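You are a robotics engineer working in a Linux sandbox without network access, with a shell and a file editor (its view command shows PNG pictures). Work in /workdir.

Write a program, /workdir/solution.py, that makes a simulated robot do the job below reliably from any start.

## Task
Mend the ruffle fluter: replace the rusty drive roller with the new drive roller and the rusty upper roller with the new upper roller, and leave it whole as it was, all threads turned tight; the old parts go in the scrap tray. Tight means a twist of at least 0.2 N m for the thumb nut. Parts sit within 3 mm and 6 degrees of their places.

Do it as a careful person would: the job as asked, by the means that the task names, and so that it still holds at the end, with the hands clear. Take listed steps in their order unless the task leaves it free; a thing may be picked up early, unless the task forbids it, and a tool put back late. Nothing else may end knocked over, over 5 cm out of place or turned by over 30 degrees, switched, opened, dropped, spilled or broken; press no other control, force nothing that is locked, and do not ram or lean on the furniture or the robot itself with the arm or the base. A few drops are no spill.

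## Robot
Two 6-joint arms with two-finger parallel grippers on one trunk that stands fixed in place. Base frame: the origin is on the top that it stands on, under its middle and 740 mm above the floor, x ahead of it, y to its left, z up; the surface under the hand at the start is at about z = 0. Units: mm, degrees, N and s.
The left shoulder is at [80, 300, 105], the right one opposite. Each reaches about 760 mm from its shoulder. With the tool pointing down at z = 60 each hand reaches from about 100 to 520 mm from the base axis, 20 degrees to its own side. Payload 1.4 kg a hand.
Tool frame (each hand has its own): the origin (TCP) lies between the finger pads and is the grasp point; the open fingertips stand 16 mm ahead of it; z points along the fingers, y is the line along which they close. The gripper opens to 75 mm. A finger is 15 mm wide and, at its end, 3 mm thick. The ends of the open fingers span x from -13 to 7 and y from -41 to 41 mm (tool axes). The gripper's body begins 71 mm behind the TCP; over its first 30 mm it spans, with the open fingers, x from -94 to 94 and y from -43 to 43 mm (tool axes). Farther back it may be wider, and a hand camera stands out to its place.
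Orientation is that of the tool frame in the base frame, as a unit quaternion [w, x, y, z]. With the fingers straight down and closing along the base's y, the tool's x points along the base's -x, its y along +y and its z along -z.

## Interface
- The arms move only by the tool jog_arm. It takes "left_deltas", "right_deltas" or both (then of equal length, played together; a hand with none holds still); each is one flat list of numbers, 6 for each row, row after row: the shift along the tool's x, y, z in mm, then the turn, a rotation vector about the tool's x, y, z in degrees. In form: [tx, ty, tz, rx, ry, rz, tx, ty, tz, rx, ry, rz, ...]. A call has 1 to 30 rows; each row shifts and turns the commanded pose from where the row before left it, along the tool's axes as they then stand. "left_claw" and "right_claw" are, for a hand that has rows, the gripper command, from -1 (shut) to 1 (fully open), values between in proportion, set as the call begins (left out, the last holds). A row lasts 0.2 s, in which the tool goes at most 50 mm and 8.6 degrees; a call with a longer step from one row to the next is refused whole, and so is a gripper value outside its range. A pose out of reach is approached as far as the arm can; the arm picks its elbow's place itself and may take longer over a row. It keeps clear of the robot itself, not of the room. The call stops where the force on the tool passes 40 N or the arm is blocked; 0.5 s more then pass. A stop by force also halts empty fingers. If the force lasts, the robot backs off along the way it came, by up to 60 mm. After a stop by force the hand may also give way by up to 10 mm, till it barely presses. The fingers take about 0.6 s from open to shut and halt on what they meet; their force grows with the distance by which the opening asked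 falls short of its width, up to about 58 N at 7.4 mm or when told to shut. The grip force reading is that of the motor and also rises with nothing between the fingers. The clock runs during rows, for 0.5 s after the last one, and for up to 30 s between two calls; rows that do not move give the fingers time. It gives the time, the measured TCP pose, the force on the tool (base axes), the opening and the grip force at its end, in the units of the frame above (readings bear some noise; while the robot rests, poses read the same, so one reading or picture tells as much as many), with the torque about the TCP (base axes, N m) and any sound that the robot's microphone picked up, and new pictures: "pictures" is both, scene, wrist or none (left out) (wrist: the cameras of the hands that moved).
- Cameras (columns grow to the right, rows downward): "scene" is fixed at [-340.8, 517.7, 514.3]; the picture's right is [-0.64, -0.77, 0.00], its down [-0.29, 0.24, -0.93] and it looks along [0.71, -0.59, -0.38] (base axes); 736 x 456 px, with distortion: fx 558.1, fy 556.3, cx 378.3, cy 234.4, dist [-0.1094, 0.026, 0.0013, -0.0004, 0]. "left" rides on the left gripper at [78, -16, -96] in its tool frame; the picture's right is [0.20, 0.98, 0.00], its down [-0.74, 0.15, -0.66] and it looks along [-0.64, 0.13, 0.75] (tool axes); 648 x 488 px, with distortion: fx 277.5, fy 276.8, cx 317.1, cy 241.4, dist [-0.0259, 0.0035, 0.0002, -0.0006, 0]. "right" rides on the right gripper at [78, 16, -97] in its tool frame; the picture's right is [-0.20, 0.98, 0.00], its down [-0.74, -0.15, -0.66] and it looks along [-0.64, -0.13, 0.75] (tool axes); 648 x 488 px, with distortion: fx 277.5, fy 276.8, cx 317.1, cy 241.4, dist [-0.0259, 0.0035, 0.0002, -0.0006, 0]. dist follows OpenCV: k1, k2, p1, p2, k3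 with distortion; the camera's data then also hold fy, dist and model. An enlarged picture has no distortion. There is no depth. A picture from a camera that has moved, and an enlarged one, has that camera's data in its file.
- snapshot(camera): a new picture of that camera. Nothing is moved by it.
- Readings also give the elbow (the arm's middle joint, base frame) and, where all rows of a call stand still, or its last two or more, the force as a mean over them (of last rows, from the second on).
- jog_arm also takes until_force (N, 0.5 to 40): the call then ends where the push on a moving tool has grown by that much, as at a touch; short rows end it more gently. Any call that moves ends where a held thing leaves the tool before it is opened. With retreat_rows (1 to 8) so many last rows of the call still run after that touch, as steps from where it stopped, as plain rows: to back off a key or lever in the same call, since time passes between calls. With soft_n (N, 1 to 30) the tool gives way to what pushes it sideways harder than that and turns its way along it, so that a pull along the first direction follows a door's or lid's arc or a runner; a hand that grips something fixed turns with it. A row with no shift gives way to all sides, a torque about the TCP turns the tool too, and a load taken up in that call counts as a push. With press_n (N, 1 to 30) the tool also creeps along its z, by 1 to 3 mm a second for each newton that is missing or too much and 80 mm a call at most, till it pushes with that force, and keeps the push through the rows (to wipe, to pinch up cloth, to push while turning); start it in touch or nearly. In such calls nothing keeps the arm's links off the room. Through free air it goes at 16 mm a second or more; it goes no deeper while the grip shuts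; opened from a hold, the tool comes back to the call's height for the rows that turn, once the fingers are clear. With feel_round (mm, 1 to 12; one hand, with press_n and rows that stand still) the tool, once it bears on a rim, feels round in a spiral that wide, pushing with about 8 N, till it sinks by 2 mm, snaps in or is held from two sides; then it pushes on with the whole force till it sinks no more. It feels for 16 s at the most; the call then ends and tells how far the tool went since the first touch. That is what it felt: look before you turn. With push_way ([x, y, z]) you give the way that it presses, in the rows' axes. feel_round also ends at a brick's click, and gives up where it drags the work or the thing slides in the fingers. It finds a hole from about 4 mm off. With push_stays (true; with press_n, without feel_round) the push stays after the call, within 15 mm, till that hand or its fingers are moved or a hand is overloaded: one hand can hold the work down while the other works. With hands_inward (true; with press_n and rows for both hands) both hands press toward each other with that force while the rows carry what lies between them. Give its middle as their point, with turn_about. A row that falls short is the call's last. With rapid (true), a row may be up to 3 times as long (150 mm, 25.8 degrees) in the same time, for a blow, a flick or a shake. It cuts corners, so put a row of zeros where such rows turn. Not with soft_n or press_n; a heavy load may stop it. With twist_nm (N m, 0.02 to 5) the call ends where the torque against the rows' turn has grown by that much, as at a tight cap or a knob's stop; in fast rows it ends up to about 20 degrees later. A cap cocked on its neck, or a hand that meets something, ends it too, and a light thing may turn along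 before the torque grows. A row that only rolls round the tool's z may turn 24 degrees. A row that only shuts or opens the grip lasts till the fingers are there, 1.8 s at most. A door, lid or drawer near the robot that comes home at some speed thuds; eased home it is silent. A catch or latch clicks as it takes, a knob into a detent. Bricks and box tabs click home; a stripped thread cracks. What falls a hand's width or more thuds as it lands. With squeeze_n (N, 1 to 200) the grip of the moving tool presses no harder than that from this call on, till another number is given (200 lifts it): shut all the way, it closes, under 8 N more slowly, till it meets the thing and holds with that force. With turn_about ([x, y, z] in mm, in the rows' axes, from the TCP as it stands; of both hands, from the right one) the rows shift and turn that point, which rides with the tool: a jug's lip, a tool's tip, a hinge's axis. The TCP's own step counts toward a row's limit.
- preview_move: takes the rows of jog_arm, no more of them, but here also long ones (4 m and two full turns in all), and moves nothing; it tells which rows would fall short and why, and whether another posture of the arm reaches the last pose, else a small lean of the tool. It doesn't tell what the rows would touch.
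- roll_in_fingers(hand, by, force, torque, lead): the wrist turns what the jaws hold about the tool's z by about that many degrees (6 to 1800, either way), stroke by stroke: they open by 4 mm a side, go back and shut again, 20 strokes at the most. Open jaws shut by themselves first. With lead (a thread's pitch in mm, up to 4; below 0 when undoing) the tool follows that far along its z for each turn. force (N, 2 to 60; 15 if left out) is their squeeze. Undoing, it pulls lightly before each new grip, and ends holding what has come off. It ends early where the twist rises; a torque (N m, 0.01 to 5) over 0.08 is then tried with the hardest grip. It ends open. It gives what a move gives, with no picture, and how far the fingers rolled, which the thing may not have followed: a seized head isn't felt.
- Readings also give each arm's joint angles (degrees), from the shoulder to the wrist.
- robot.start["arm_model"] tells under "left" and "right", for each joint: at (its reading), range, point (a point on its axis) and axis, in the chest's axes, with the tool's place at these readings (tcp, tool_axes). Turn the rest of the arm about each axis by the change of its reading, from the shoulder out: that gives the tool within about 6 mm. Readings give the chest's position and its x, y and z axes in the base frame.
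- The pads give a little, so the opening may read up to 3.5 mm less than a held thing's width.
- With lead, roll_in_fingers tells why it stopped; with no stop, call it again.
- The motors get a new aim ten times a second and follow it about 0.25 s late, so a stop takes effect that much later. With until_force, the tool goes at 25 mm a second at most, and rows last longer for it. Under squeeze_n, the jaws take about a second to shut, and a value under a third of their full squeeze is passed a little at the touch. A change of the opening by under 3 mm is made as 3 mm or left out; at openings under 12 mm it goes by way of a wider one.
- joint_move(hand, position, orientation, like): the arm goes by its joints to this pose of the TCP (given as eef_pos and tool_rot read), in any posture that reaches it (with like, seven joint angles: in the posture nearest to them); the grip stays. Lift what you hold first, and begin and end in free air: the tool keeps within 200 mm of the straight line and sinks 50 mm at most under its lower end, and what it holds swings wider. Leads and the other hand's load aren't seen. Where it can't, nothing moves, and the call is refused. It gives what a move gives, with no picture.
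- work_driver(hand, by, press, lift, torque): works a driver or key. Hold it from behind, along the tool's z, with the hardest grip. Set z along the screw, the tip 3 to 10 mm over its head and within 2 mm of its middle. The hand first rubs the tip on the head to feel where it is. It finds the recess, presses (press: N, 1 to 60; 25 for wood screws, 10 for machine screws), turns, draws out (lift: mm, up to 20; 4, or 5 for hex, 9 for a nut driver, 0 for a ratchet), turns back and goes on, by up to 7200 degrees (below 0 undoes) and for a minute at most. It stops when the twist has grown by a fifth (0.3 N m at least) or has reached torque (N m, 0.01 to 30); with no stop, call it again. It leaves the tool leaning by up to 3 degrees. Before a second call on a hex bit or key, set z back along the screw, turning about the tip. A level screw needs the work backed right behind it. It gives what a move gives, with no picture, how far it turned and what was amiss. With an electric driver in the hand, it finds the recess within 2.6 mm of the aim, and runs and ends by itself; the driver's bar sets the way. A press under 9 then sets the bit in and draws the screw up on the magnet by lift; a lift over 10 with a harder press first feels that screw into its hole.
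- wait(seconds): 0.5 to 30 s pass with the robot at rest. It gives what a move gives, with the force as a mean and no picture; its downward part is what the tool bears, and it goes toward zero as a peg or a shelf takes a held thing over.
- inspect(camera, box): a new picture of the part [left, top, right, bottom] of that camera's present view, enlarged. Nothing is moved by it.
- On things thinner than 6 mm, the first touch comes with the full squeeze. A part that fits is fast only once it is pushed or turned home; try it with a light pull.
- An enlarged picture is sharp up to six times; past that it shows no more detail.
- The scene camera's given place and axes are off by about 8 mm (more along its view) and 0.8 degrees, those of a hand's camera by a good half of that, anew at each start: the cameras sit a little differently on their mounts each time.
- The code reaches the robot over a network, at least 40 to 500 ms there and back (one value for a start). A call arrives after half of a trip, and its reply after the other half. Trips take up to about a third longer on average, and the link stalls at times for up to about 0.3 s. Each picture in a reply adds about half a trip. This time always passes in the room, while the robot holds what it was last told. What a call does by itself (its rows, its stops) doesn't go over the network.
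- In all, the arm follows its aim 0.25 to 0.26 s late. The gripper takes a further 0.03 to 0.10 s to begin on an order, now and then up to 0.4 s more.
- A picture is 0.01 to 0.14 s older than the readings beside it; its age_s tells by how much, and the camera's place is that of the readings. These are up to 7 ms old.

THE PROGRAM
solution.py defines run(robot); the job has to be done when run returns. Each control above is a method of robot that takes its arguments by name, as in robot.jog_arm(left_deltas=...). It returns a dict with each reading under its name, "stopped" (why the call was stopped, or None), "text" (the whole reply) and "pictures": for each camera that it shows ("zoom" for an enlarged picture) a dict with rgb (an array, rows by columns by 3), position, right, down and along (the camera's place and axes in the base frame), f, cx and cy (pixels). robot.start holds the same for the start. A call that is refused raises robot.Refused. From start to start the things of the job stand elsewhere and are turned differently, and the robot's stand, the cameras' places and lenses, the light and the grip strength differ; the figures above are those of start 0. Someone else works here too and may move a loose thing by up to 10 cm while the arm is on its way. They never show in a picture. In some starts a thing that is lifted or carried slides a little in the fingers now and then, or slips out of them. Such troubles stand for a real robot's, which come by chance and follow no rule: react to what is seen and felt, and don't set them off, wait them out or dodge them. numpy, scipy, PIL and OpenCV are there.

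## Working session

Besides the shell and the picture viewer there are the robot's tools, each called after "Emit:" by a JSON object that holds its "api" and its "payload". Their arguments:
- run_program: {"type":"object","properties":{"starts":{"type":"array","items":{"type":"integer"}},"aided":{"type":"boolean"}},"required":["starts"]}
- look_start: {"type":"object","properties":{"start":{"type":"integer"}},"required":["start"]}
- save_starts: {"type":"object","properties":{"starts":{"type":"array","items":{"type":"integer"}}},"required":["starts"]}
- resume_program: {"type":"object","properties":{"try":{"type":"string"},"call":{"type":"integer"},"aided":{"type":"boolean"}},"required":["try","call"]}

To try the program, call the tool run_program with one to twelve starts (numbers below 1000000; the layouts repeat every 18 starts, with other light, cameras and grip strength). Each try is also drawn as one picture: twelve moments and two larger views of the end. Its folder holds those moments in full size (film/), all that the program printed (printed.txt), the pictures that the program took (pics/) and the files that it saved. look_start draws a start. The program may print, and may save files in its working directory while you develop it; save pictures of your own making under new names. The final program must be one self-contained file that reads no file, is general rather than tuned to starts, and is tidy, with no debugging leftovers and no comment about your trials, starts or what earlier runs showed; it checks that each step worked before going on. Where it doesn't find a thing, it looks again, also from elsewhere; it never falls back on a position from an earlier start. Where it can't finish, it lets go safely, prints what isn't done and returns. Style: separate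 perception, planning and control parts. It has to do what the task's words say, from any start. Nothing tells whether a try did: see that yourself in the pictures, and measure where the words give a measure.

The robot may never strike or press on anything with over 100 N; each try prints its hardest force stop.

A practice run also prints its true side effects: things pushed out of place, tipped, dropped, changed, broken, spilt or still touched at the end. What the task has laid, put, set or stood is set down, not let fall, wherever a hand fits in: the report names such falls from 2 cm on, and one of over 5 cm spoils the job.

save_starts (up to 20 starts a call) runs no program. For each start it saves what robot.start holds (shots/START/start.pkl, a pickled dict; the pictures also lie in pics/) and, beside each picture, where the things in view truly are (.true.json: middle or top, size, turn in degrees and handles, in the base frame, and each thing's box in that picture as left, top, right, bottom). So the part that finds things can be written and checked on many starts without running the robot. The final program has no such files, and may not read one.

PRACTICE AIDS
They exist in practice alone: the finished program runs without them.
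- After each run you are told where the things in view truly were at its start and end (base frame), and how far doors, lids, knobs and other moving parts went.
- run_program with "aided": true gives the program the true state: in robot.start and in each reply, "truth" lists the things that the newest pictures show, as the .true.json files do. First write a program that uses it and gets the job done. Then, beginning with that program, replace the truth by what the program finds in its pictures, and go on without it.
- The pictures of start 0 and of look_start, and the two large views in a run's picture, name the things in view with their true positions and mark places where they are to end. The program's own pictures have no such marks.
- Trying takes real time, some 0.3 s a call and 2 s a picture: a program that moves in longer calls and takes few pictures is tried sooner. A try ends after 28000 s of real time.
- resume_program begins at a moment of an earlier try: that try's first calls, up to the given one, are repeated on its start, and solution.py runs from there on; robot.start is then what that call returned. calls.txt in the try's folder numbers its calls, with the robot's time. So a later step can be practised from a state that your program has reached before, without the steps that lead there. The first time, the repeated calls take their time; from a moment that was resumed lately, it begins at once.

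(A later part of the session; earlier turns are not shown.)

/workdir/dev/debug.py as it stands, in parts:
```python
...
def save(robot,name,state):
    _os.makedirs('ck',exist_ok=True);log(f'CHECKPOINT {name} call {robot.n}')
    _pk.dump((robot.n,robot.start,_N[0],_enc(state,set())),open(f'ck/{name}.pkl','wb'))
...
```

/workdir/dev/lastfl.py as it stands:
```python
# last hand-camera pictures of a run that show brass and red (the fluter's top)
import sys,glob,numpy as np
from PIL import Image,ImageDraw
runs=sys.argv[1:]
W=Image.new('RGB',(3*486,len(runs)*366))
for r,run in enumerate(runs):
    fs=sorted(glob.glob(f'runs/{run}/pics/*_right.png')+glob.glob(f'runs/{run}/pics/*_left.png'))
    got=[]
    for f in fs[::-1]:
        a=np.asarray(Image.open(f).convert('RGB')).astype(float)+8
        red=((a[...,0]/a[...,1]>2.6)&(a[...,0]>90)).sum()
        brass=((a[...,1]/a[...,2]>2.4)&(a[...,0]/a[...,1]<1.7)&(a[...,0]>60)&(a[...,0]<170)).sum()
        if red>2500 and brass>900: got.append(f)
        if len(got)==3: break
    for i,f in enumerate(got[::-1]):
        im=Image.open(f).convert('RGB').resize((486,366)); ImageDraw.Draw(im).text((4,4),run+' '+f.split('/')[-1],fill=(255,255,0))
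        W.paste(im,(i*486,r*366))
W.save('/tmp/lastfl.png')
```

Emit:
{"api": "run_program", "payload": {"starts": [160,161,162,163,164,165,166,167,168,169,170,171], "aided": false}}

```text
start 160: the program ran to its end; ended at 1088 s after 635 calls; force stops 0; side effects: none; picture: runs/050_start160/film.png
truly, at the start (base frame, mm): new drive roller middle [243.0, 156.0, 35.0], turned -145.0 degrees; new upper roller middle [302.0, 210.0, 35.0], turned -145.0 degrees; fluter yoke middle [260.0, -100.0, 101.0], turned -90.0 degrees; thumb nut middle [239.0, -26.0, 112.0], turned -90.0 degrees; thumb nut middle [281.0, -174.0, 112.0], turned -90.0 degrees; rusty drive roller middle [260.0, -110.0, 52.0], turned 179.0 degrees; rusty upper roller middle [260.0, -100.0, 80.0], turned -177.0 degrees; roller cradle middle [269.0, 187.0, 19.0], turned -55.0 degrees; scrap tray middle [260.0, -390.0, 15.0], turned -90.0 degrees; fabric remnant middle [295.0, 510.0, 15.0], turned -88.0 degrees; fabric remnant middle [575.0, 510.0, 15.0], turned -91.0 degrees; leaflet middle [538.0, 2.0, 133.0], turned -87.0 degrees; fabric remnant middle [295.0, -710.0, 15.0], turned -93.0 degrees
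truly, at the end (base frame, mm): new drive roller middle [260.0, -110.0, 52.0], turned 180.0 degrees; new upper roller middle [260.0, -99.0, 80.0], turned 180.0 degrees; fluter yoke middle [261.0, -101.0, 101.0], turned -90.0 degrees; thumb nut middle [239.0, -26.0, 112.0], turned -72.0 degrees; thumb nut middle [281.0, -174.0, 112.0], turned -119.0 degrees; rusty drive roller middle [230.0, -387.0, 22.0], turned -27.0 degrees; rusty upper roller middle [295.0, -400.0, 18.0], turned 164.0 degrees; scrap tray top [260.0, -390.0, 4.0], turned -90.0 degrees; scrap tray middle [260.0, -390.0, 15.0], turned -90.0 degrees; fabric remnant middle [295.0, 510.0, 15.0], turned -88.0 degrees; roller cradle middle [269.0, 187.0, 19.0], turned -55.0 degrees; fabric remnant middle [295.0, -710.0, 15.0], turned -93.0 degrees; fabric remnant middle [575.0, 510.0, 15.0], turned -91.0 degrees
The left thumb nut is tight: the twist reads 0.42 N m.
The right thumb nut is tight: the twist reads 0.45 N m.
The fluter is mended and the rusty rollers are in the scrap tray.

start 161: the program ran to its end; ended at 1217 s after 616 calls; force stops 0; side effects: none; picture: runs/050_start161/film.png
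truly, at the start (base frame, mm): new drive roller middle [310.0, 225.0, 35.0], turned -169.0 degrees; new upper roller middle [386.0, 250.0, 35.0], turned -169.0 degrees; fluter yoke middle [310.0, 0.0, 101.0], turned -90.0 degrees; thumb nut middle [289.0, 74.0, 112.0], turned -90.0 degrees; thumb nut middle [331.0, -74.0, 112.0], turned -90.0 degrees; rusty drive roller middle [310.0, -10.0, 52.0], turned 179.0 degrees; rusty upper roller middle [310.0, 0.0, 80.0], turned -177.0 degrees; scrap tray top [310.0, -290.0, 4.0], turned -90.0 degrees; roller cradle middle [346.0, 242.0, 19.0], turned -79.0 degrees; scrap tray middle [310.0, -290.0, 15.0], turned -90.0 degrees; leaflet middle [586.0, 23.0, 133.0], turned -85.0 degrees; fabric remnant middle [345.0, 610.0, 15.0], turned -88.0 degrees; fabric remnant middle [345.0, -610.0, 15.0], turned -93.0 degrees; fabric remnant middle [625.0, 610.0, 15.0], turned -91.0 degrees; fabric remnant middle [625.0, -610.0, 15.0], turned -87.0 degrees
truly, at the end (base frame, mm): new drive roller middle [310.0, -9.0, 52.0], turned -180.0 degrees; new upper roller middle [310.0, 1.0, 80.0], turned -180.0 degrees; fluter yoke middle [311.0, 1.0, 101.0], turned -90.0 degrees; thumb nut middle [289.0, 74.0, 112.0], turned -119.0 degrees; thumb nut middle [331.0, -74.0, 112.0], turned -125.0 degrees; rusty drive roller middle [281.0, -285.0, 22.0], turned 176.0 degrees; rusty upper roller middle [340.0, -298.0, 18.0], turned 165.0 degrees; scrap tray top [310.0, -290.0, 4.0], turned -90.0 degrees; scrap tray middle [310.0, -290.0, 15.0], turned -90.0 degrees; roller cradle middle [345.0, 242.0, 19.0], turned -79.0 degrees; fabric remnant middle [345.0, 610.0, 15.0], turned -88.0 degrees; fabric remnant middle [345.0, -610.0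, 15.0], turned -93.0 degrees; notions box middle [80.0, 672.0, 60.0], turned 0.0 degrees; notions box middle [80.0, -672.0, 60.0], turned -180.0 degrees; fabric remnant middle [625.0, -610.0, 15.0], turned -87.0 degrees; fabric remnant middle [625.0, 610.0, 15.0], turned -91.0 degrees
The left thumb nut is tight: the twist reads 0.45 N m.
The right thumb nut is tight: the twist reads 0.47 N m.
The fluter is mended and the rusty rollers are in the scrap tray.

start 162: the program ran to its end; ended at 1417 s after 728 calls; force stops 0; side effects: none; picture: runs/050_start162/film.png
truly, at the start (base frame, mm): new drive roller middle [200.0, 175.0, 35.0], turned 168.0 degrees; new upper roller middle [280.0, 168.0, 35.0], turned 168.0 degrees; fluter yoke middle [310.0, -100.0, 101.0], turned -90.0 degrees; thumb nut middle [289.0, -26.0, 112.0], turned -90.0 degrees; thumb nut middle [331.0, -174.0, 112.0], turned -90.0 degrees; rusty drive roller middle [310.0, -110.0, 52.0], turned 179.0 degrees; rusty upper roller middle [310.0, -100.0, 80.0], turned -177.0 degrees; scrap tray top [310.0, -390.0, 4.0], turned -90.0 degrees; scrap tray middle [310.0, -390.0, 15.0], turned -90.0 degrees; roller cradle middle [240.0, 177.0, 19.0], turned -102.0 degrees; fabric remnant middle [345.0, 510.0, 15.0], turned -88.0 degrees; leaflet middle [579.0, -70.0, 133.0], turned -83.0 degrees; fabric remnant middle [625.0, 510.0, 15.0], turned -91.0 degrees; notions box middle [80.0, 572.0, 60.0], turned 0.0 degrees; fabric remnant middle [345.0, -710.0, 15.0], turned -93.0 degrees
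truly, at the end (base frame, mm): new drive roller middle [310.0, -111.0, 52.0], turned -180.0 degrees; new upper roller middle [310.0, -101.0, 80.0], turned -180.0 degrees; fluter yoke middle [310.0, -100.0, 101.0], turned -91.0 degrees; thumb nut middle [289.0, -26.0, 112.0], turned -163.0 degrees; thumb nut middle [331.0, -174.0, 112.0], turned -62.0 degrees; rusty drive roller middle [286.0, -387.0, 22.0], turned 175.0 degrees; rusty upper roller middle [336.0, -395.0, 18.0], turned -15.0 degrees; scrap tray top [310.0, -390.0, 4.0], turned -90.0 degrees; scrap tray middle [310.0, -390.0, 15.0], turned -90.0 degrees; fabric remnant middle [345.0, 510.0, 15.0], turned -88.0 degrees; notions box middle [80.0, 572.0, 60.0], turned 0.0 degrees; roller cradle middle [239.0, 177.0, 19.0], turned -102.0 degrees; fabric remnant middle [345.0, -710.0, 15.0], turned -93.0 degrees; fabric remnant middle [625.0, 510.0, 15.0], turned -91.0 degrees; notions box middle [80.0, -772.0, 60.0], turned -180.0 degrees; leaflet middle [579.0, -70.0, 133.0], turned -83.0 degrees
Trying again: a part slipped from the right hand.
The left thumb nut is tight: the twist reads 0.42 N m.
The right thumb nut is tight: the twist reads 0.48 N m.
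The fluter is mended and the rusty rollers are in the scrap tray.

start 163: the program ran to its end; ended at 1191 s after 686 calls; force stops 0; side effects: none; picture: runs/050_start163/film.png
truly, at the start (base frame, mm): new drive roller middle [252.0, 243.0, 35.0], turned 174.0 degrees; new upper roller middle [332.0, 245.0, 35.0], turned 174.0 degrees; fluter yoke middle [310.0, -50.0, 101.0], turned -90.0 degrees; thumb nut middle [289.0, 24.0, 112.0], turned -90.0 degrees; thumb nut middle [331.0, -124.0, 112.0], turned -90.0 degrees; rusty drive roller middle [310.0, -60.0, 52.0], turned 179.0 degrees; rusty upper roller middle [310.0, -50.0, 80.0], turned -177.0 degrees; scrap tray top [310.0, -340.0, 4.0], turned -90.0 degrees; scrap tray middle [310.0, -340.0, 15.0], turned -90.0 degrees; roller cradle middle [292.0, 249.0, 19.0], turned -96.0 degrees; fabric remnant middle [345.0, 560.0, 15.0], turned -88.0 degrees; leaflet middle [611.0, -85.0, 133.0], turned -101.0 degrees; fabric remnant middle [625.0, 560.0, 15.0], turned -91.0 degrees; fabric remnant middle [345.0, -660.0, 15.0], turned -93.0 degrees; fabric remnant middle [625.0, -660.0, 15.0], turned -87.0 degrees
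truly, at the end (base frame, mm): new drive roller middle [310.0, -59.0, 52.0], turned 180.0 degrees; new upper roller middle [310.0, -49.0, 80.0], turned 180.0 degrees; fluter yoke middle [310.0, -50.0, 101.0], turned -90.0 degrees; thumb nut middle [289.0, 24.0, 112.0], turned -179.0 degrees; thumb nut middle [331.0, -124.0, 112.0], turned -121.0 degrees; rusty drive roller middle [284.0, -336.0, 22.0], turned 174.0 degrees; rusty upper roller middle [338.0, -348.0, 18.0], turned -15.0 degrees; scrap tray top [310.0, -340.0, 4.0], turned -90.0 degrees; scrap tray middle [310.0, -340.0, 15.0], turned -90.0 degrees; roller cradle middle [291.0, 249.0, 19.0], turned -96.0 degrees; fabric remnant middle [345.0, 560.0, 15.0], turned -88.0 degrees; notions box middle [80.0, 622.0, 60.0], turned 0.0 degrees; fabric remnant middle [345.0, -660.0, 15.0], turned -93.0 degrees; notions box middle [80.0, -722.0, 60.0], turned -180.0 degrees; fabric remnant middle [625.0, 560.0, 15.0], turned -91.0 degrees
The left thumb nut is tight: the twist reads 0.48 N m.
The right thumb nut is tight: the twist reads 0.46 N m.
The fluter is mended and the rusty rollers are in the scrap tray.

start 164: the program ran to its end; ended at 1338 s after 665 calls; force stops 0; side effects: none; picture: runs/050_start164/film.png
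truly, at the start (base frame, mm): new drive roller middle [268.0, 170.0, 35.0], turned -175.0 degrees; new upper roller middle [346.0, 187.0, 35.0], turned -175.0 degrees; fluter yoke middle [310.0, -100.0, 101.0], turned -90.0 degrees; thumb nut middle [331.0, -174.0, 112.0], turned -90.0 degrees; rusty drive roller middle [310.0, -110.0, 52.0], turned 179.0 degrees; rusty upper roller middle [310.0, -100.0, 80.0], turned -177.0 degrees; scrap tray top [310.0, -390.0, 4.0], turned -90.0 degrees; scrap tray middle [310.0, -390.0, 15.0], turned -90.0 degrees; roller cradle middle [306.0, 184.0, 19.0], turned -85.0 degrees; leaflet middle [593.0, -181.0, 133.0], turned -97.0 degrees; fabric remnant middle [345.0, 510.0, 15.0], turned -88.0 degrees; fabric remnant middle [625.0, 510.0, 15.0], turned -91.0 degrees; notions box middle [80.0, 572.0, 60.0], turned 0.0 degrees; fabric remnant middle [345.0, -710.0, 15.0], turned -93.0 degrees
truly, at the end (base frame, mm): new drive roller middle [310.0, -110.0, 52.0], turned -180.0 degrees; new upper roller middle [310.0, -99.0, 80.0], turned -180.0 degrees; fluter yoke middle [310.0, -100.0, 101.0], turned -90.0 degrees; thumb nut middle [289.0, -26.0, 112.0], turned 179.0 degrees; thumb nut middle [331.0, -174.0, 112.0], turned -126.0 degrees; rusty drive roller middle [278.0, -385.0, 22.0], turned -27.0 degrees; rusty upper roller middle [334.0, -394.0, 18.0], turned -15.0 degrees; scrap tray top [310.0, -390.0, 4.0], turned -90.0 degrees; scrap tray middle [310.0, -390.0, 15.0], turned -90.0 degrees; fabric remnant middle [345.0, 510.0, 15.0], turned -88.0 degrees; roller cradle middle [304.0, 184.0, 19.0], turned -85.0 degrees; notions box middle [80.0, 572.0, 60.0], turned 0.0 degrees; fabric remnant middle [345.0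, -710.0, 15.0], turned -93.0 degrees; leaflet middle [593.0, -181.0, 133.0], turned -97.0 degrees; fabric remnant middle [625.0, 510.0, 15.0], turned -91.0 degrees; notions box middle [80.0, -772.0, 60.0], turned -180.0 degrees
The left thumb nut is tight: the twist reads 0.45 N m.
The right thumb nut is tight: the twist reads 0.45 N m.
The fluter is mended and the rusty rollers are in the scrap tray.

start 165: the program ran to its end; ended at 1184 s after 713 calls; force stops 0; side effects: none; picture: runs/050_start165/film.png
truly, at the start (base frame, mm): new drive roller middle [210.0, 189.0, 35.0], turned 174.0 degrees; new upper roller middle [290.0, 191.0, 35.0], turned 174.0 degrees; fluter yoke middle [310.0, -50.0, 101.0], turned -90.0 degrees; thumb nut middle [289.0, 24.0, 112.0], turned -90.0 degrees; thumb nut middle [331.0, -124.0, 112.0], turned -90.0 degrees; rusty drive roller middle [310.0, -60.0, 52.0], turned 179.0 degrees; rusty upper roller middle [310.0, -50.0, 80.0], turned -177.0 degrees; scrap tray top [310.0, -340.0, 4.0], turned -90.0 degrees; scrap tray middle [310.0, -340.0, 15.0], turned -90.0 degrees; roller cradle middle [250.0, 195.0, 19.0], turned -96.0 degrees; leaflet middle [507.0, 79.0, 133.0], turned -89.0 degrees; fabric remnant middle [345.0, 560.0, 15.0], turned -88.0 degrees; fabric remnant middle [625.0, 560.0, 15.0], turned -91.0 degrees; fabric remnant middle [345.0, -660.0, 15.0], turned -93.0 degrees; fabric remnant middle [625.0, -660.0, 15.0], turned -87.0 degrees
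truly, at the end (base frame, mm): new drive roller middle [310.0, -59.0, 52.0], turned 180.0 degrees; new upper roller middle [310.0, -49.0, 80.0], turned 180.0 degrees; fluter yoke middle [309.0, -51.0, 101.0], turned -90.0 degrees; thumb nut middle [289.0, 24.0, 112.0], turned -119.0 degrees; thumb nut middle [331.0, -124.0, 112.0], turned -123.0 degrees; rusty drive roller middle [274.0, -331.0, 22.0], turned -24.0 degrees; rusty upper roller middle [340.0, -348.0, 18.0], turned -15.0 degrees; scrap tray top [310.0, -340.0, 4.0], turned -90.0 degrees; scrap tray middle [310.0, -340.0, 15.0], turned -90.0 degrees; fabric remnant middle [345.0, 560.0, 15.0], turned -88.0 degrees; roller cradle middle [249.0, 195.0, 19.0], turned -96.0 degrees; fabric remnant middle [345.0, -660.0, 15.0], turned -93.0 degrees; notions box middle [80.0, 622.0, 60.0], turned 0.0 degrees; notions box middle [80.0, -722.0, 60.0], turned -180.0 degrees; leaflet middle [507.0, 79.0, 133.0], turned -89.0 degrees; fabric remnant middle [625.0, 560.0, 15.0], turned -91.0 degrees
Trying again: the yoke hangs on a stud.
The left thumb nut is tight: the twist reads 0.42 N m.
The right thumb nut is tight: the twist reads 0.42 N m.
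The fluter is mended and the rusty rollers are in the scrap tray.

start 166: the program ran to its end; ended at 1078 s after 641 calls; force stops 0; side effects: none; picture: runs/050_start166/film.png
truly, at the start (base frame, mm): new drive roller middle [353.0, 344.0, 35.0], turned 171.0 degrees; new upper roller middle [434.0, 341.0, 35.0], turned 171.0 degrees; fluter yoke middle [310.0, 50.0, 101.0], turned -90.0 degrees; thumb nut middle [289.0, 124.0, 112.0], turned -90.0 degrees; thumb nut middle [331.0, -24.0, 112.0], turned -90.0 degrees; rusty drive roller middle [310.0, 40.0, 52.0], turned 179.0 degrees; rusty upper roller middle [310.0, 50.0, 80.0], turned -177.0 degrees; roller cradle middle [393.0, 348.0, 19.0], turned -99.0 degrees; scrap tray middle [310.0, -240.0, 15.0], turned -90.0 degrees; fabric remnant middle [345.0, -560.0, 15.0], turned -93.0 degrees; leaflet middle [616.0, -63.0, 133.0], turned -83.0 degrees; fabric remnant middle [625.0, -560.0, 15.0], turned -87.0 degrees; fabric remnant middle [345.0, 660.0, 15.0], turned -88.0 degrees; fabric remnant middle [625.0, 660.0, 15.0], turned -91.0 degrees
truly, at the end (base frame, mm): new drive roller middle [310.0, 39.0, 52.0], turned 180.0 degrees; new upper roller middle [310.0, 50.0, 80.0], turned 0.0 degrees; fluter yoke middle [311.0, 50.0, 101.0], turned -90.0 degrees; thumb nut middle [289.0, 124.0, 112.0], turned -135.0 degrees; thumb nut middle [331.0, -24.0, 112.0], turned 164.0 degrees; rusty drive roller middle [286.0, -238.0, 22.0], turned 173.0 degrees; rusty upper roller middle [342.0, -250.0, 18.0], turned 165.0 degrees; scrap tray top [311.0, -240.0, 4.0], turned -90.0 degrees; roller cradle middle [392.0, 348.0, 19.0], turned -99.0 degrees; fabric remnant middle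 [345.0, -560.0, 15.0], turned -93.0 degrees; scrap tray middle [311.0, -240.0, 15.0], turned -90.0 degrees; notions box middle [80.0, -622.0, 60.0], turned -180.0 degrees; fabric remnant middle [345.0, 660.0, 15.0], turned -88.0 degrees; fabric remnant middle [625.0, -560.0, 15.0], turned -87.0 degrees
The left thumb nut is tight: the twist reads 0.42 N m.
The right thumb nut is tight: the twist reads 0.45 N m.
The fluter is mended and the rusty rollers are in the scrap tray.

start 167: the program ran to its end; ended at 1351 s after 671 calls; force stops 0; side effects: none; picture: runs/050_start167/film.png
truly, at the start (base frame, mm): new drive roller middle [223.0, 221.0, 35.0], turned -145.0 degrees; new upper roller middle [284.0, 274.0, 35.0], turned -145.0 degrees; fluter yoke middle [260.0, -50.0, 101.0], turned -90.0 degrees; thumb nut middle [239.0, 24.0, 112.0], turned -90.0 degrees; thumb nut middle [281.0, -124.0, 112.0], turned -90.0 degrees; rusty drive roller middle [260.0, -60.0, 52.0], turned 179.0 degrees; rusty upper roller middle [260.0, -50.0, 80.0], turned -177.0 degrees; scrap tray top [260.0, -340.0, 4.0], turned -90.0 degrees; roller cradle middle [250.0, 251.0, 19.0], turned -55.0 degrees; scrap tray middle [260.0, -340.0, 15.0], turned -90.0 degrees; fabric remnant middle [295.0, 560.0, 15.0], turned -88.0 degrees; leaflet middle [573.0, -31.0, 133.0], turned -104.0 degrees; fabric remnant middle [575.0, 560.0, 15.0], turned -91.0 degrees; fabric remnant middle [295.0, -660.0, 15.0], turned -93.0 degrees; fabric remnant middle [575.0, -660.0, 15.0], turned -87.0 degrees
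truly, at the end (base frame, mm): new drive roller middle [260.0, -59.0, 52.0], turned 180.0 degrees; new upper roller middle [260.0, -50.0, 80.0], turned -180.0 degrees; fluter yoke middle [260.0, -51.0, 101.0], turned -91.0 degrees; thumb nut middle [239.0, 24.0, 112.0], turned -70.0 degrees; thumb nut middle [281.0, -124.0, 112.0], turned -125.0 degrees; rusty drive roller middle [228.0, -337.0, 22.0], turned -29.0 degrees; rusty upper roller middle [290.0, -354.0, 18.0], turned -16.0 degrees; scrap tray top [260.0, -340.0, 4.0], turned -90.0 degrees; scrap tray middle [260.0, -340.0, 15.0], turned -90.0 degrees; roller cradle middle [249.0, 251.0, 19.0], turned -56.0 degrees; fabric remnant middle [295.0, 560.0, 15.0], turned -88.0 degrees; fabric remnant middle [295.0, -660.0, 15.0], turned -93.0 degrees; notions box middle [30.0, 622.0, 60.0], turned 0.0 degrees; fabric remnant middle [575.0, 560.0, 15.0], turned -91.0 degrees; fabric remnant middle [575.0, -660.0, 15.0], turned -87.0 degrees
The left thumb nut is tight: the twist reads 0.46 N m.
The right thumb nut is tight: the twist reads 0.42 N m.
The fluter is mended and the rusty rollers are in the scrap tray.

start 168: the program ran to its end; ended at 1102 s after 650 calls; force stops 0; side effects: none; picture: runs/050_start168/film.png
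truly, at the start (base frame, mm): new drive roller middle [290.0, 249.0, 35.0], turned -167.0 degrees; new upper roller middle [366.0, 277.0, 35.0], turned -167.0 degrees; fluter yoke middle [310.0, 0.0, 101.0], turned -90.0 degrees; thumb nut middle [289.0, 74.0, 112.0], turned -90.0 degrees; thumb nut middle [331.0, -74.0, 112.0], turned -90.0 degrees; rusty drive roller middle [310.0, -10.0, 52.0], turned 179.0 degrees; rusty upper roller middle [310.0, 0.0, 80.0], turned -177.0 degrees; scrap tray top [310.0, -290.0, 4.0], turned -90.0 degrees; roller cradle middle [326.0, 268.0, 19.0], turned -77.0 degrees; scrap tray middle [310.0, -290.0, 15.0], turned -90.0 degrees; leaflet middle [559.0, 47.0, 133.0], turned -95.0 degrees; fabric remnant middle [345.0, 610.0, 15.0], turned -88.0 degrees; fabric remnant middle [345.0, -610.0, 15.0], turned -93.0 degrees; fabric remnant middle [625.0, 610.0, 15.0], turned -91.0 degrees; fabric remnant middle [625.0, -610.0, 15.0], turned -87.0 degrees
truly, at the end (base frame, mm): new drive roller middle [310.0, -9.0, 52.0], turned 180.0 degrees; new upper roller middle [310.0, 1.0, 80.0], turned -180.0 degrees; fluter yoke middle [310.0, -1.0, 101.0], turned -90.0 degrees; thumb nut middle [289.0, 74.0, 112.0], turned 10.0 degrees; thumb nut middle [331.0, -74.0, 112.0], turned -122.0 degrees; rusty drive roller middle [271.0, -284.0, 22.0], turned -23.0 degrees; rusty upper roller middle [342.0, -300.0, 18.0], turned 165.0 degrees; scrap tray top [310.0, -290.0, 4.0], turned -90.0 degrees; scrap tray middle [310.0, -290.0, 15.0], turned -90.0 degrees; roller cradle middle [327.0, 268.0, 19.0], turned -77.0 degrees; fabric remnant middle [345.0, -610.0, 15.0], turned -93.0 degrees; fabric remnant middle [345.0, 610.0, 15.0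], turned -88.0 degrees; notions box middle [80.0, 672.0, 60.0], turned 0.0 degrees; notions box middle [80.0, -672.0, 60.0], turned -180.0 degrees; fabric remnant middle [625.0, -610.0, 15.0], turned -87.0 degrees; fabric remnant middle [625.0, 610.0, 15.0], turned -91.0 degrees
Trying again: a part slipped from the left hand.
The left thumb nut is tight: the twist reads 0.47 N m.
The right thumb nut is tight: the twist reads 0.42 N m.
The fluter is mended and the rusty rollers are in the scrap tray.

start 169: the program ran to its end; ended at 1163 s after 640 calls; force stops 0; side effects: none; picture: runs/050_start169/film.png
truly, at the start (base frame, mm): new drive roller middle [225.0, 270.0, 35.0], turned -145.0 degrees; new upper roller middle [285.0, 324.0, 35.0], turned -145.0 degrees; fluter yoke middle [260.0, 0.0, 101.0], turned -90.0 degrees; thumb nut middle [239.0, 74.0, 112.0], turned -90.0 degrees; thumb nut middle [281.0, -74.0, 112.0], turned -90.0 degrees; rusty drive roller middle [260.0, -10.0, 52.0], turned 179.0 degrees; rusty upper roller middle [260.0, 0.0, 80.0], turned -177.0 degrees; roller cradle middle [252.0, 300.0, 19.0], turned -55.0 degrees; scrap tray middle [260.0, -290.0, 15.0], turned -90.0 degrees; leaflet middle [539.0, 108.0, 133.0], turned -91.0 degrees; fabric remnant middle [295.0, 610.0, 15.0], turned -88.0 degrees; fabric remnant middle [295.0, -610.0, 15.0], turned -93.0 degrees; fabric remnant middle [575.0, -610.0, 15.0], turned -87.0 degrees; fabric remnant middle [575.0, 610.0, 15.0], turned -91.0 degrees
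truly, at the end (base frame, mm): new drive roller middle [260.0, -9.0, 52.0], turned 180.0 degrees; new upper roller middle [260.0, 1.0, 80.0], turned 180.0 degrees; fluter yoke middle [260.0, 0.0, 101.0], turned -90.0 degrees; thumb nut middle [239.0, 74.0, 112.0], turned -125.0 degrees; thumb nut middle [281.0, -74.0, 112.0], turned -109.0 degrees; rusty drive roller middle [236.0, -287.0, 22.0], turned 174.0 degrees; rusty upper roller middle [292.0, -302.0, 18.0], turned -15.0 degrees; scrap tray top [260.0, -290.0, 4.0], turned -90.0 degrees; roller cradle middle [250.0, 300.0, 19.0], turned -55.0 degrees; scrap tray middle [260.0, -290.0, 15.0], turned -90.0 degrees; fabric remnant middle [295.0, 610.0, 15.0], turned -88.0 degrees; fabric remnant middle [295.0, -610.0, 15.0], turned -93.0 degrees; notions box middle [30.0, -672.0, 60.0], turned -180.0 degrees; fabric remnant middle [575.0, -610.0, 15.0], turned -87.0 degrees; leaflet middle [539.0, 108.0, 133.0], turned -91.0 degrees; fabric remnant middle [575.0, 610.0, 15.0], turned -91.0 degrees
The left thumb nut is tight: the twist reads 0.47 N m.
The right thumb nut is tight: the twist reads 0.44 N m.
The fluter is mended and the rusty rollers are in the scrap tray.

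start 170: the program ran to its end; ended at 1056 s after 661 calls; force stops 0; side effects: none; picture: runs/050_start170/film.png
truly, at the start (base frame, mm): new drive roller middle [246.0, 302.0, 35.0], turned 168.0 degrees; new upper roller middle [327.0, 294.0, 35.0], turned 168.0 degrees; fluter yoke middle [310.0, 0.0, 101.0], turned -90.0 degrees; thumb nut middle [289.0, 74.0, 112.0], turned -90.0 degrees; thumb nut middle [331.0, -74.0, 112.0], turned -90.0 degrees; rusty drive roller middle [310.0, -10.0, 52.0], turned 179.0 degrees; rusty upper roller middle [310.0, 0.0, 80.0], turned -177.0 degrees; scrap tray top [310.0, -290.0, 4.0], turned -90.0 degrees; scrap tray middle [310.0, -290.0, 15.0], turned -90.0 degrees; roller cradle middle [287.0, 303.0, 19.0], turned -102.0 degrees; leaflet middle [591.0, -121.0, 133.0], turned -103.0 degrees; fabric remnant middle [345.0, 610.0, 15.0], turned -88.0 degrees; fabric remnant middle [345.0, -610.0, 15.0], turned -93.0 degrees; fabric remnant middle [625.0, 610.0, 15.0], turned -91.0 degrees; fabric remnant middle [625.0, -610.0, 15.0], turned -87.0 degrees
truly, at the end (base frame, mm): new drive roller middle [310.0, -10.0, 52.0], turned 180.0 degrees; new upper roller middle [310.0, 1.0, 80.0], turned 0.0 degrees; fluter yoke middle [311.0, 1.0, 101.0], turned -90.0 degrees; thumb nut middle [289.0, 74.0, 112.0], turned -72.0 degrees; rusty drive roller middle [282.0, -288.0, 22.0], turned 174.0 degrees; rusty upper roller middle [343.0, -301.0, 18.0], turned 165.0 degrees; scrap tray top [310.0, -290.0, 4.0], turned -90.0 degrees; roller cradle middle [285.0, 303.0, 19.0], turned -102.0 degrees; scrap tray middle [310.0, -290.0, 15.0], turned -90.0 degrees; fabric remnant middle [345.0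, -610.0, 15.0], turned -93.0 degrees; fabric remnant middle [345.0, 610.0, 15.0], turned -88.0 degrees; notions box middle [80.0, 672.0, 60.0], turned 0.0 degrees; notions box middle [80.0, -672.0, 60.0], turned -180.0 degrees; leaflet middle [591.0, -121.0, 133.0], turned -103.0 degrees
The left thumb nut is tight: the twist reads 0.47 N m.
The right thumb nut is tight: the twist reads 0.45 N m.
The fluter is mended and the rusty rollers are in the scrap tray.

start 171: the program ran to its end; ended at 1160 s after 648 calls; force stops 0; side effects: none; picture: runs/050_start171/film.png
truly, at the start (base frame, mm): new drive roller middle [205.0, 201.0, 35.0], turned -156.0 degrees; new upper roller middle [274.0, 242.0, 35.0], turned -156.0 degrees; fluter yoke middle [310.0, 0.0, 101.0], turned -90.0 degrees; thumb nut middle [289.0, 74.0, 112.0], turned -90.0 degrees; thumb nut middle [331.0, -74.0, 112.0], turned -90.0 degrees; rusty drive roller middle [310.0, -10.0, 52.0], turned 179.0 degrees; rusty upper roller middle [310.0, 0.0, 80.0], turned -177.0 degrees; scrap tray top [310.0, -290.0, 4.0], turned -90.0 degrees; scrap tray middle [310.0, -290.0, 15.0], turned -90.0 degrees; roller cradle middle [237.0, 226.0, 19.0], turned -66.0 degrees; leaflet middle [567.0, 99.0, 133.0], turned -79.0 degrees; fabric remnant middle [345.0, 610.0, 15.0], turned -88.0 degrees; fabric remnant middle [345.0, -610.0, 15.0], turned -93.0 degrees; fabric remnant middle [625.0, 610.0, 15.0], turned -91.0 degrees; fabric remnant middle [625.0, -610.0, 15.0], turned -87.0 degrees
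truly, at the end (base frame, mm): new drive roller middle [310.0, -10.0, 52.0], turned 180.0 degrees; new upper roller middle [310.0, 1.0, 80.0], turned 180.0 degrees; fluter yoke middle [309.0, 1.0, 101.0], turned -90.0 degrees; thumb nut middle [289.0, 74.0, 112.0], turned -119.0 degrees; thumb nut middle [331.0, -74.0, 112.0], turned -124.0 degrees; rusty drive roller middle [273.0, -282.0, 22.0], turned -24.0 degrees; rusty upper roller middle [342.0, -299.0, 18.0], turned 165.0 degrees; scrap tray top [310.0, -290.0, 4.0], turned -90.0 degrees; scrap tray middle [310.0, -290.0, 15.0], turned -90.0 degrees; roller cradle middle [237.0, 225.0, 19.0], turned -66.0 degrees; fabric remnant middle [345.0, 610.0, 15.0], turned -88.0 degrees; fabric remnant middle [345.0, -610.0, 15.0], turned -93.0 degrees; notions box middle [80.0, -672.0, 60.0], turned -180.0 degrees; notions box middle [80.0, 672.0, 60.0], turned 0.0 degrees; leaflet middle [567.0, 99.0, 133.0], turned -79.0 degrees; fabric remnant middle [625.0, 610.0, 15.0], turned -91.0 degrees
The left thumb nut is tight: the twist reads 0.44 N m.
The right thumb nut is tight: the twist reads 0.44 N m.
The fluter is mended and the rusty rollers are in the scrap tray.
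```

```bash
cd /workdir; cmp solution.py runs/050_start170/solution.py && echo same; python3 dev/lastfl.py 050_start170; for s in 162 168 161; do ls runs/050_start$s/pics/*.png | awk -F/ '{print $NF}' | grep -v zoom | sed 's/.png//; s/_right/R/; s/_left/L/' | tr '\n' ' '; echo; done
```

```text
same
000L 000R 000_scene 007L 010L 012L 016R 019R 021R 025R 032L 038L 044L 050L 063L 073L 076L 086L 109L 130L 152L 185R 188R 194R 216R 238R 267R 274R 282R 285R 301R 304R 324R 327R 360L 376L 388L 397L 412L 426R 435R 438R 456L 462L 475L 495L 514L 533L 546L 567L 593R 624R 639R 644R 655R 668R 687R 708R 718R 752R 756R 764R 768R 776R 
000L 000R 000_scene 007L 010L 012L 016R 019R 021R 025R 032L 038L 050L 058L 062L 069L 093L 114L 154R 157R 166R 188R 208R 246L 249L 267R 271R 290R 293R 322L 336L 353L 364L 378L 389L 392L 410R 441L 455L 465L 479L 499L 519L 530L 560L 576R 586R 600R 618R 638R 650R 672R 676R 684R 688R 697R 
000L 000R 000_scene 007L 010L 013L 017R 020R 023R 027R 033L 040L 046L 061L 071L 075L 082L 107L 130L 173R 177R 184R 205R 225R 262L 265L 285R 288R 307R 310R 339L 353L 366L 377L 392L 402L 405L 422L 427L 441L 461L 481L 493L 527L 541R 545R 550R 564R 584R 604R 616R 640R 644R 653R 657R 665R 
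```

View /tmp/lastfl.png

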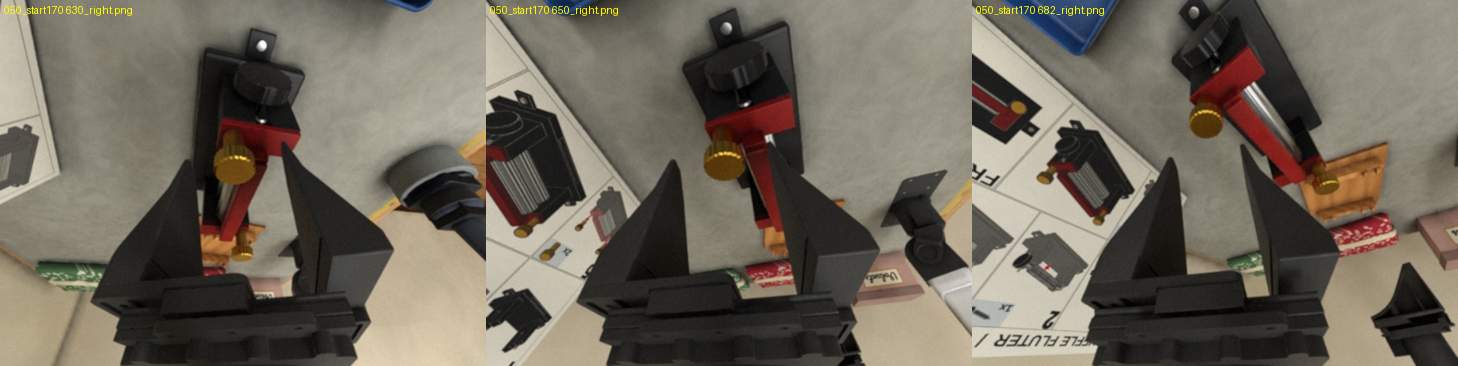

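```bash
cd /workdir; python3 - <<'E'
from PIL import Image,ImageDraw
rows=[('162','238_right 267_right 274_right 282_right'),('168','392_left 410_right 441_left 455_left')]
W=Image.new('RGB',(4*384,2*289))
for r,(s,fs) in enumerate(rows):
    for i,f in enumerate(fs.split()):
        im=Image.open(f'runs/050_start{s}/pics/{f}.png').convert('RGB').resize((384,289)); ImageDraw.Draw(im).text((4,4),s+' '+f,fill=(255,255,0))
        W.paste(im,(i*384,r*289))
W.save('/tmp/sheet.png')
E
grep -n -i -E "start [0-9]|trial|debug|earlier run|open\(|truth|TODO" solution.py | head; python3 -m pyflakes solution.py 2>/dev/null | head -3
```

```text
(no output)
```

View /tmp/sheet.png

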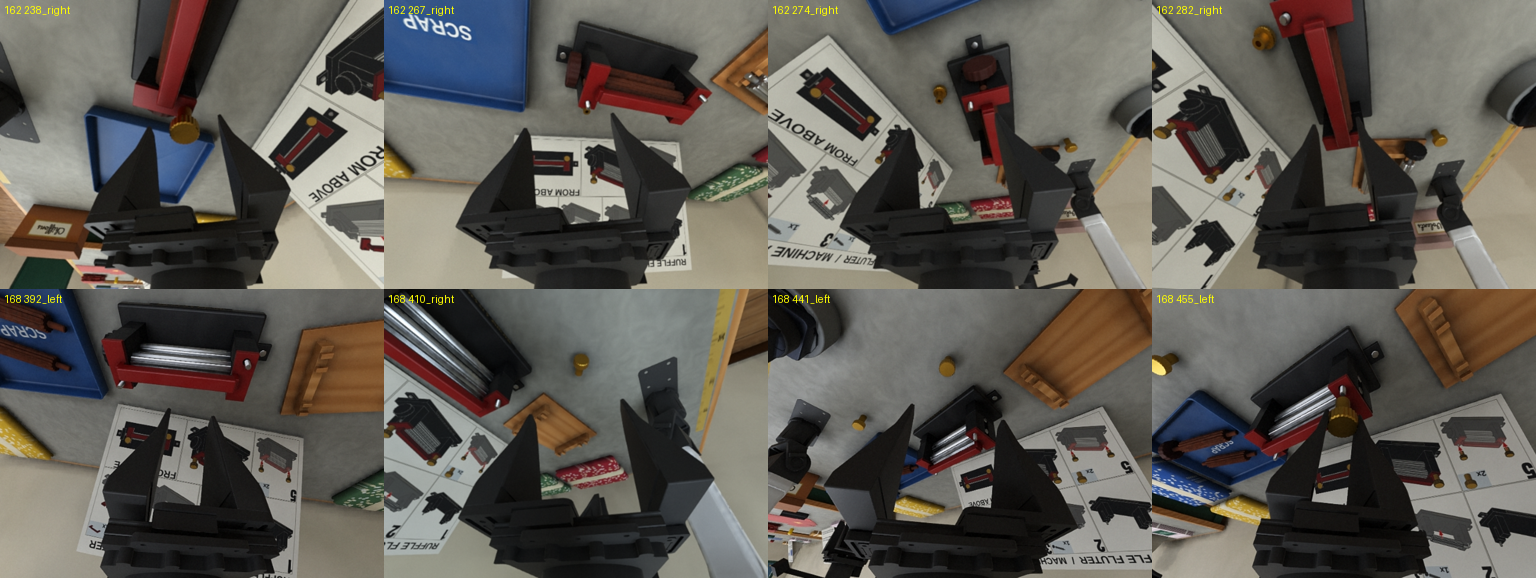

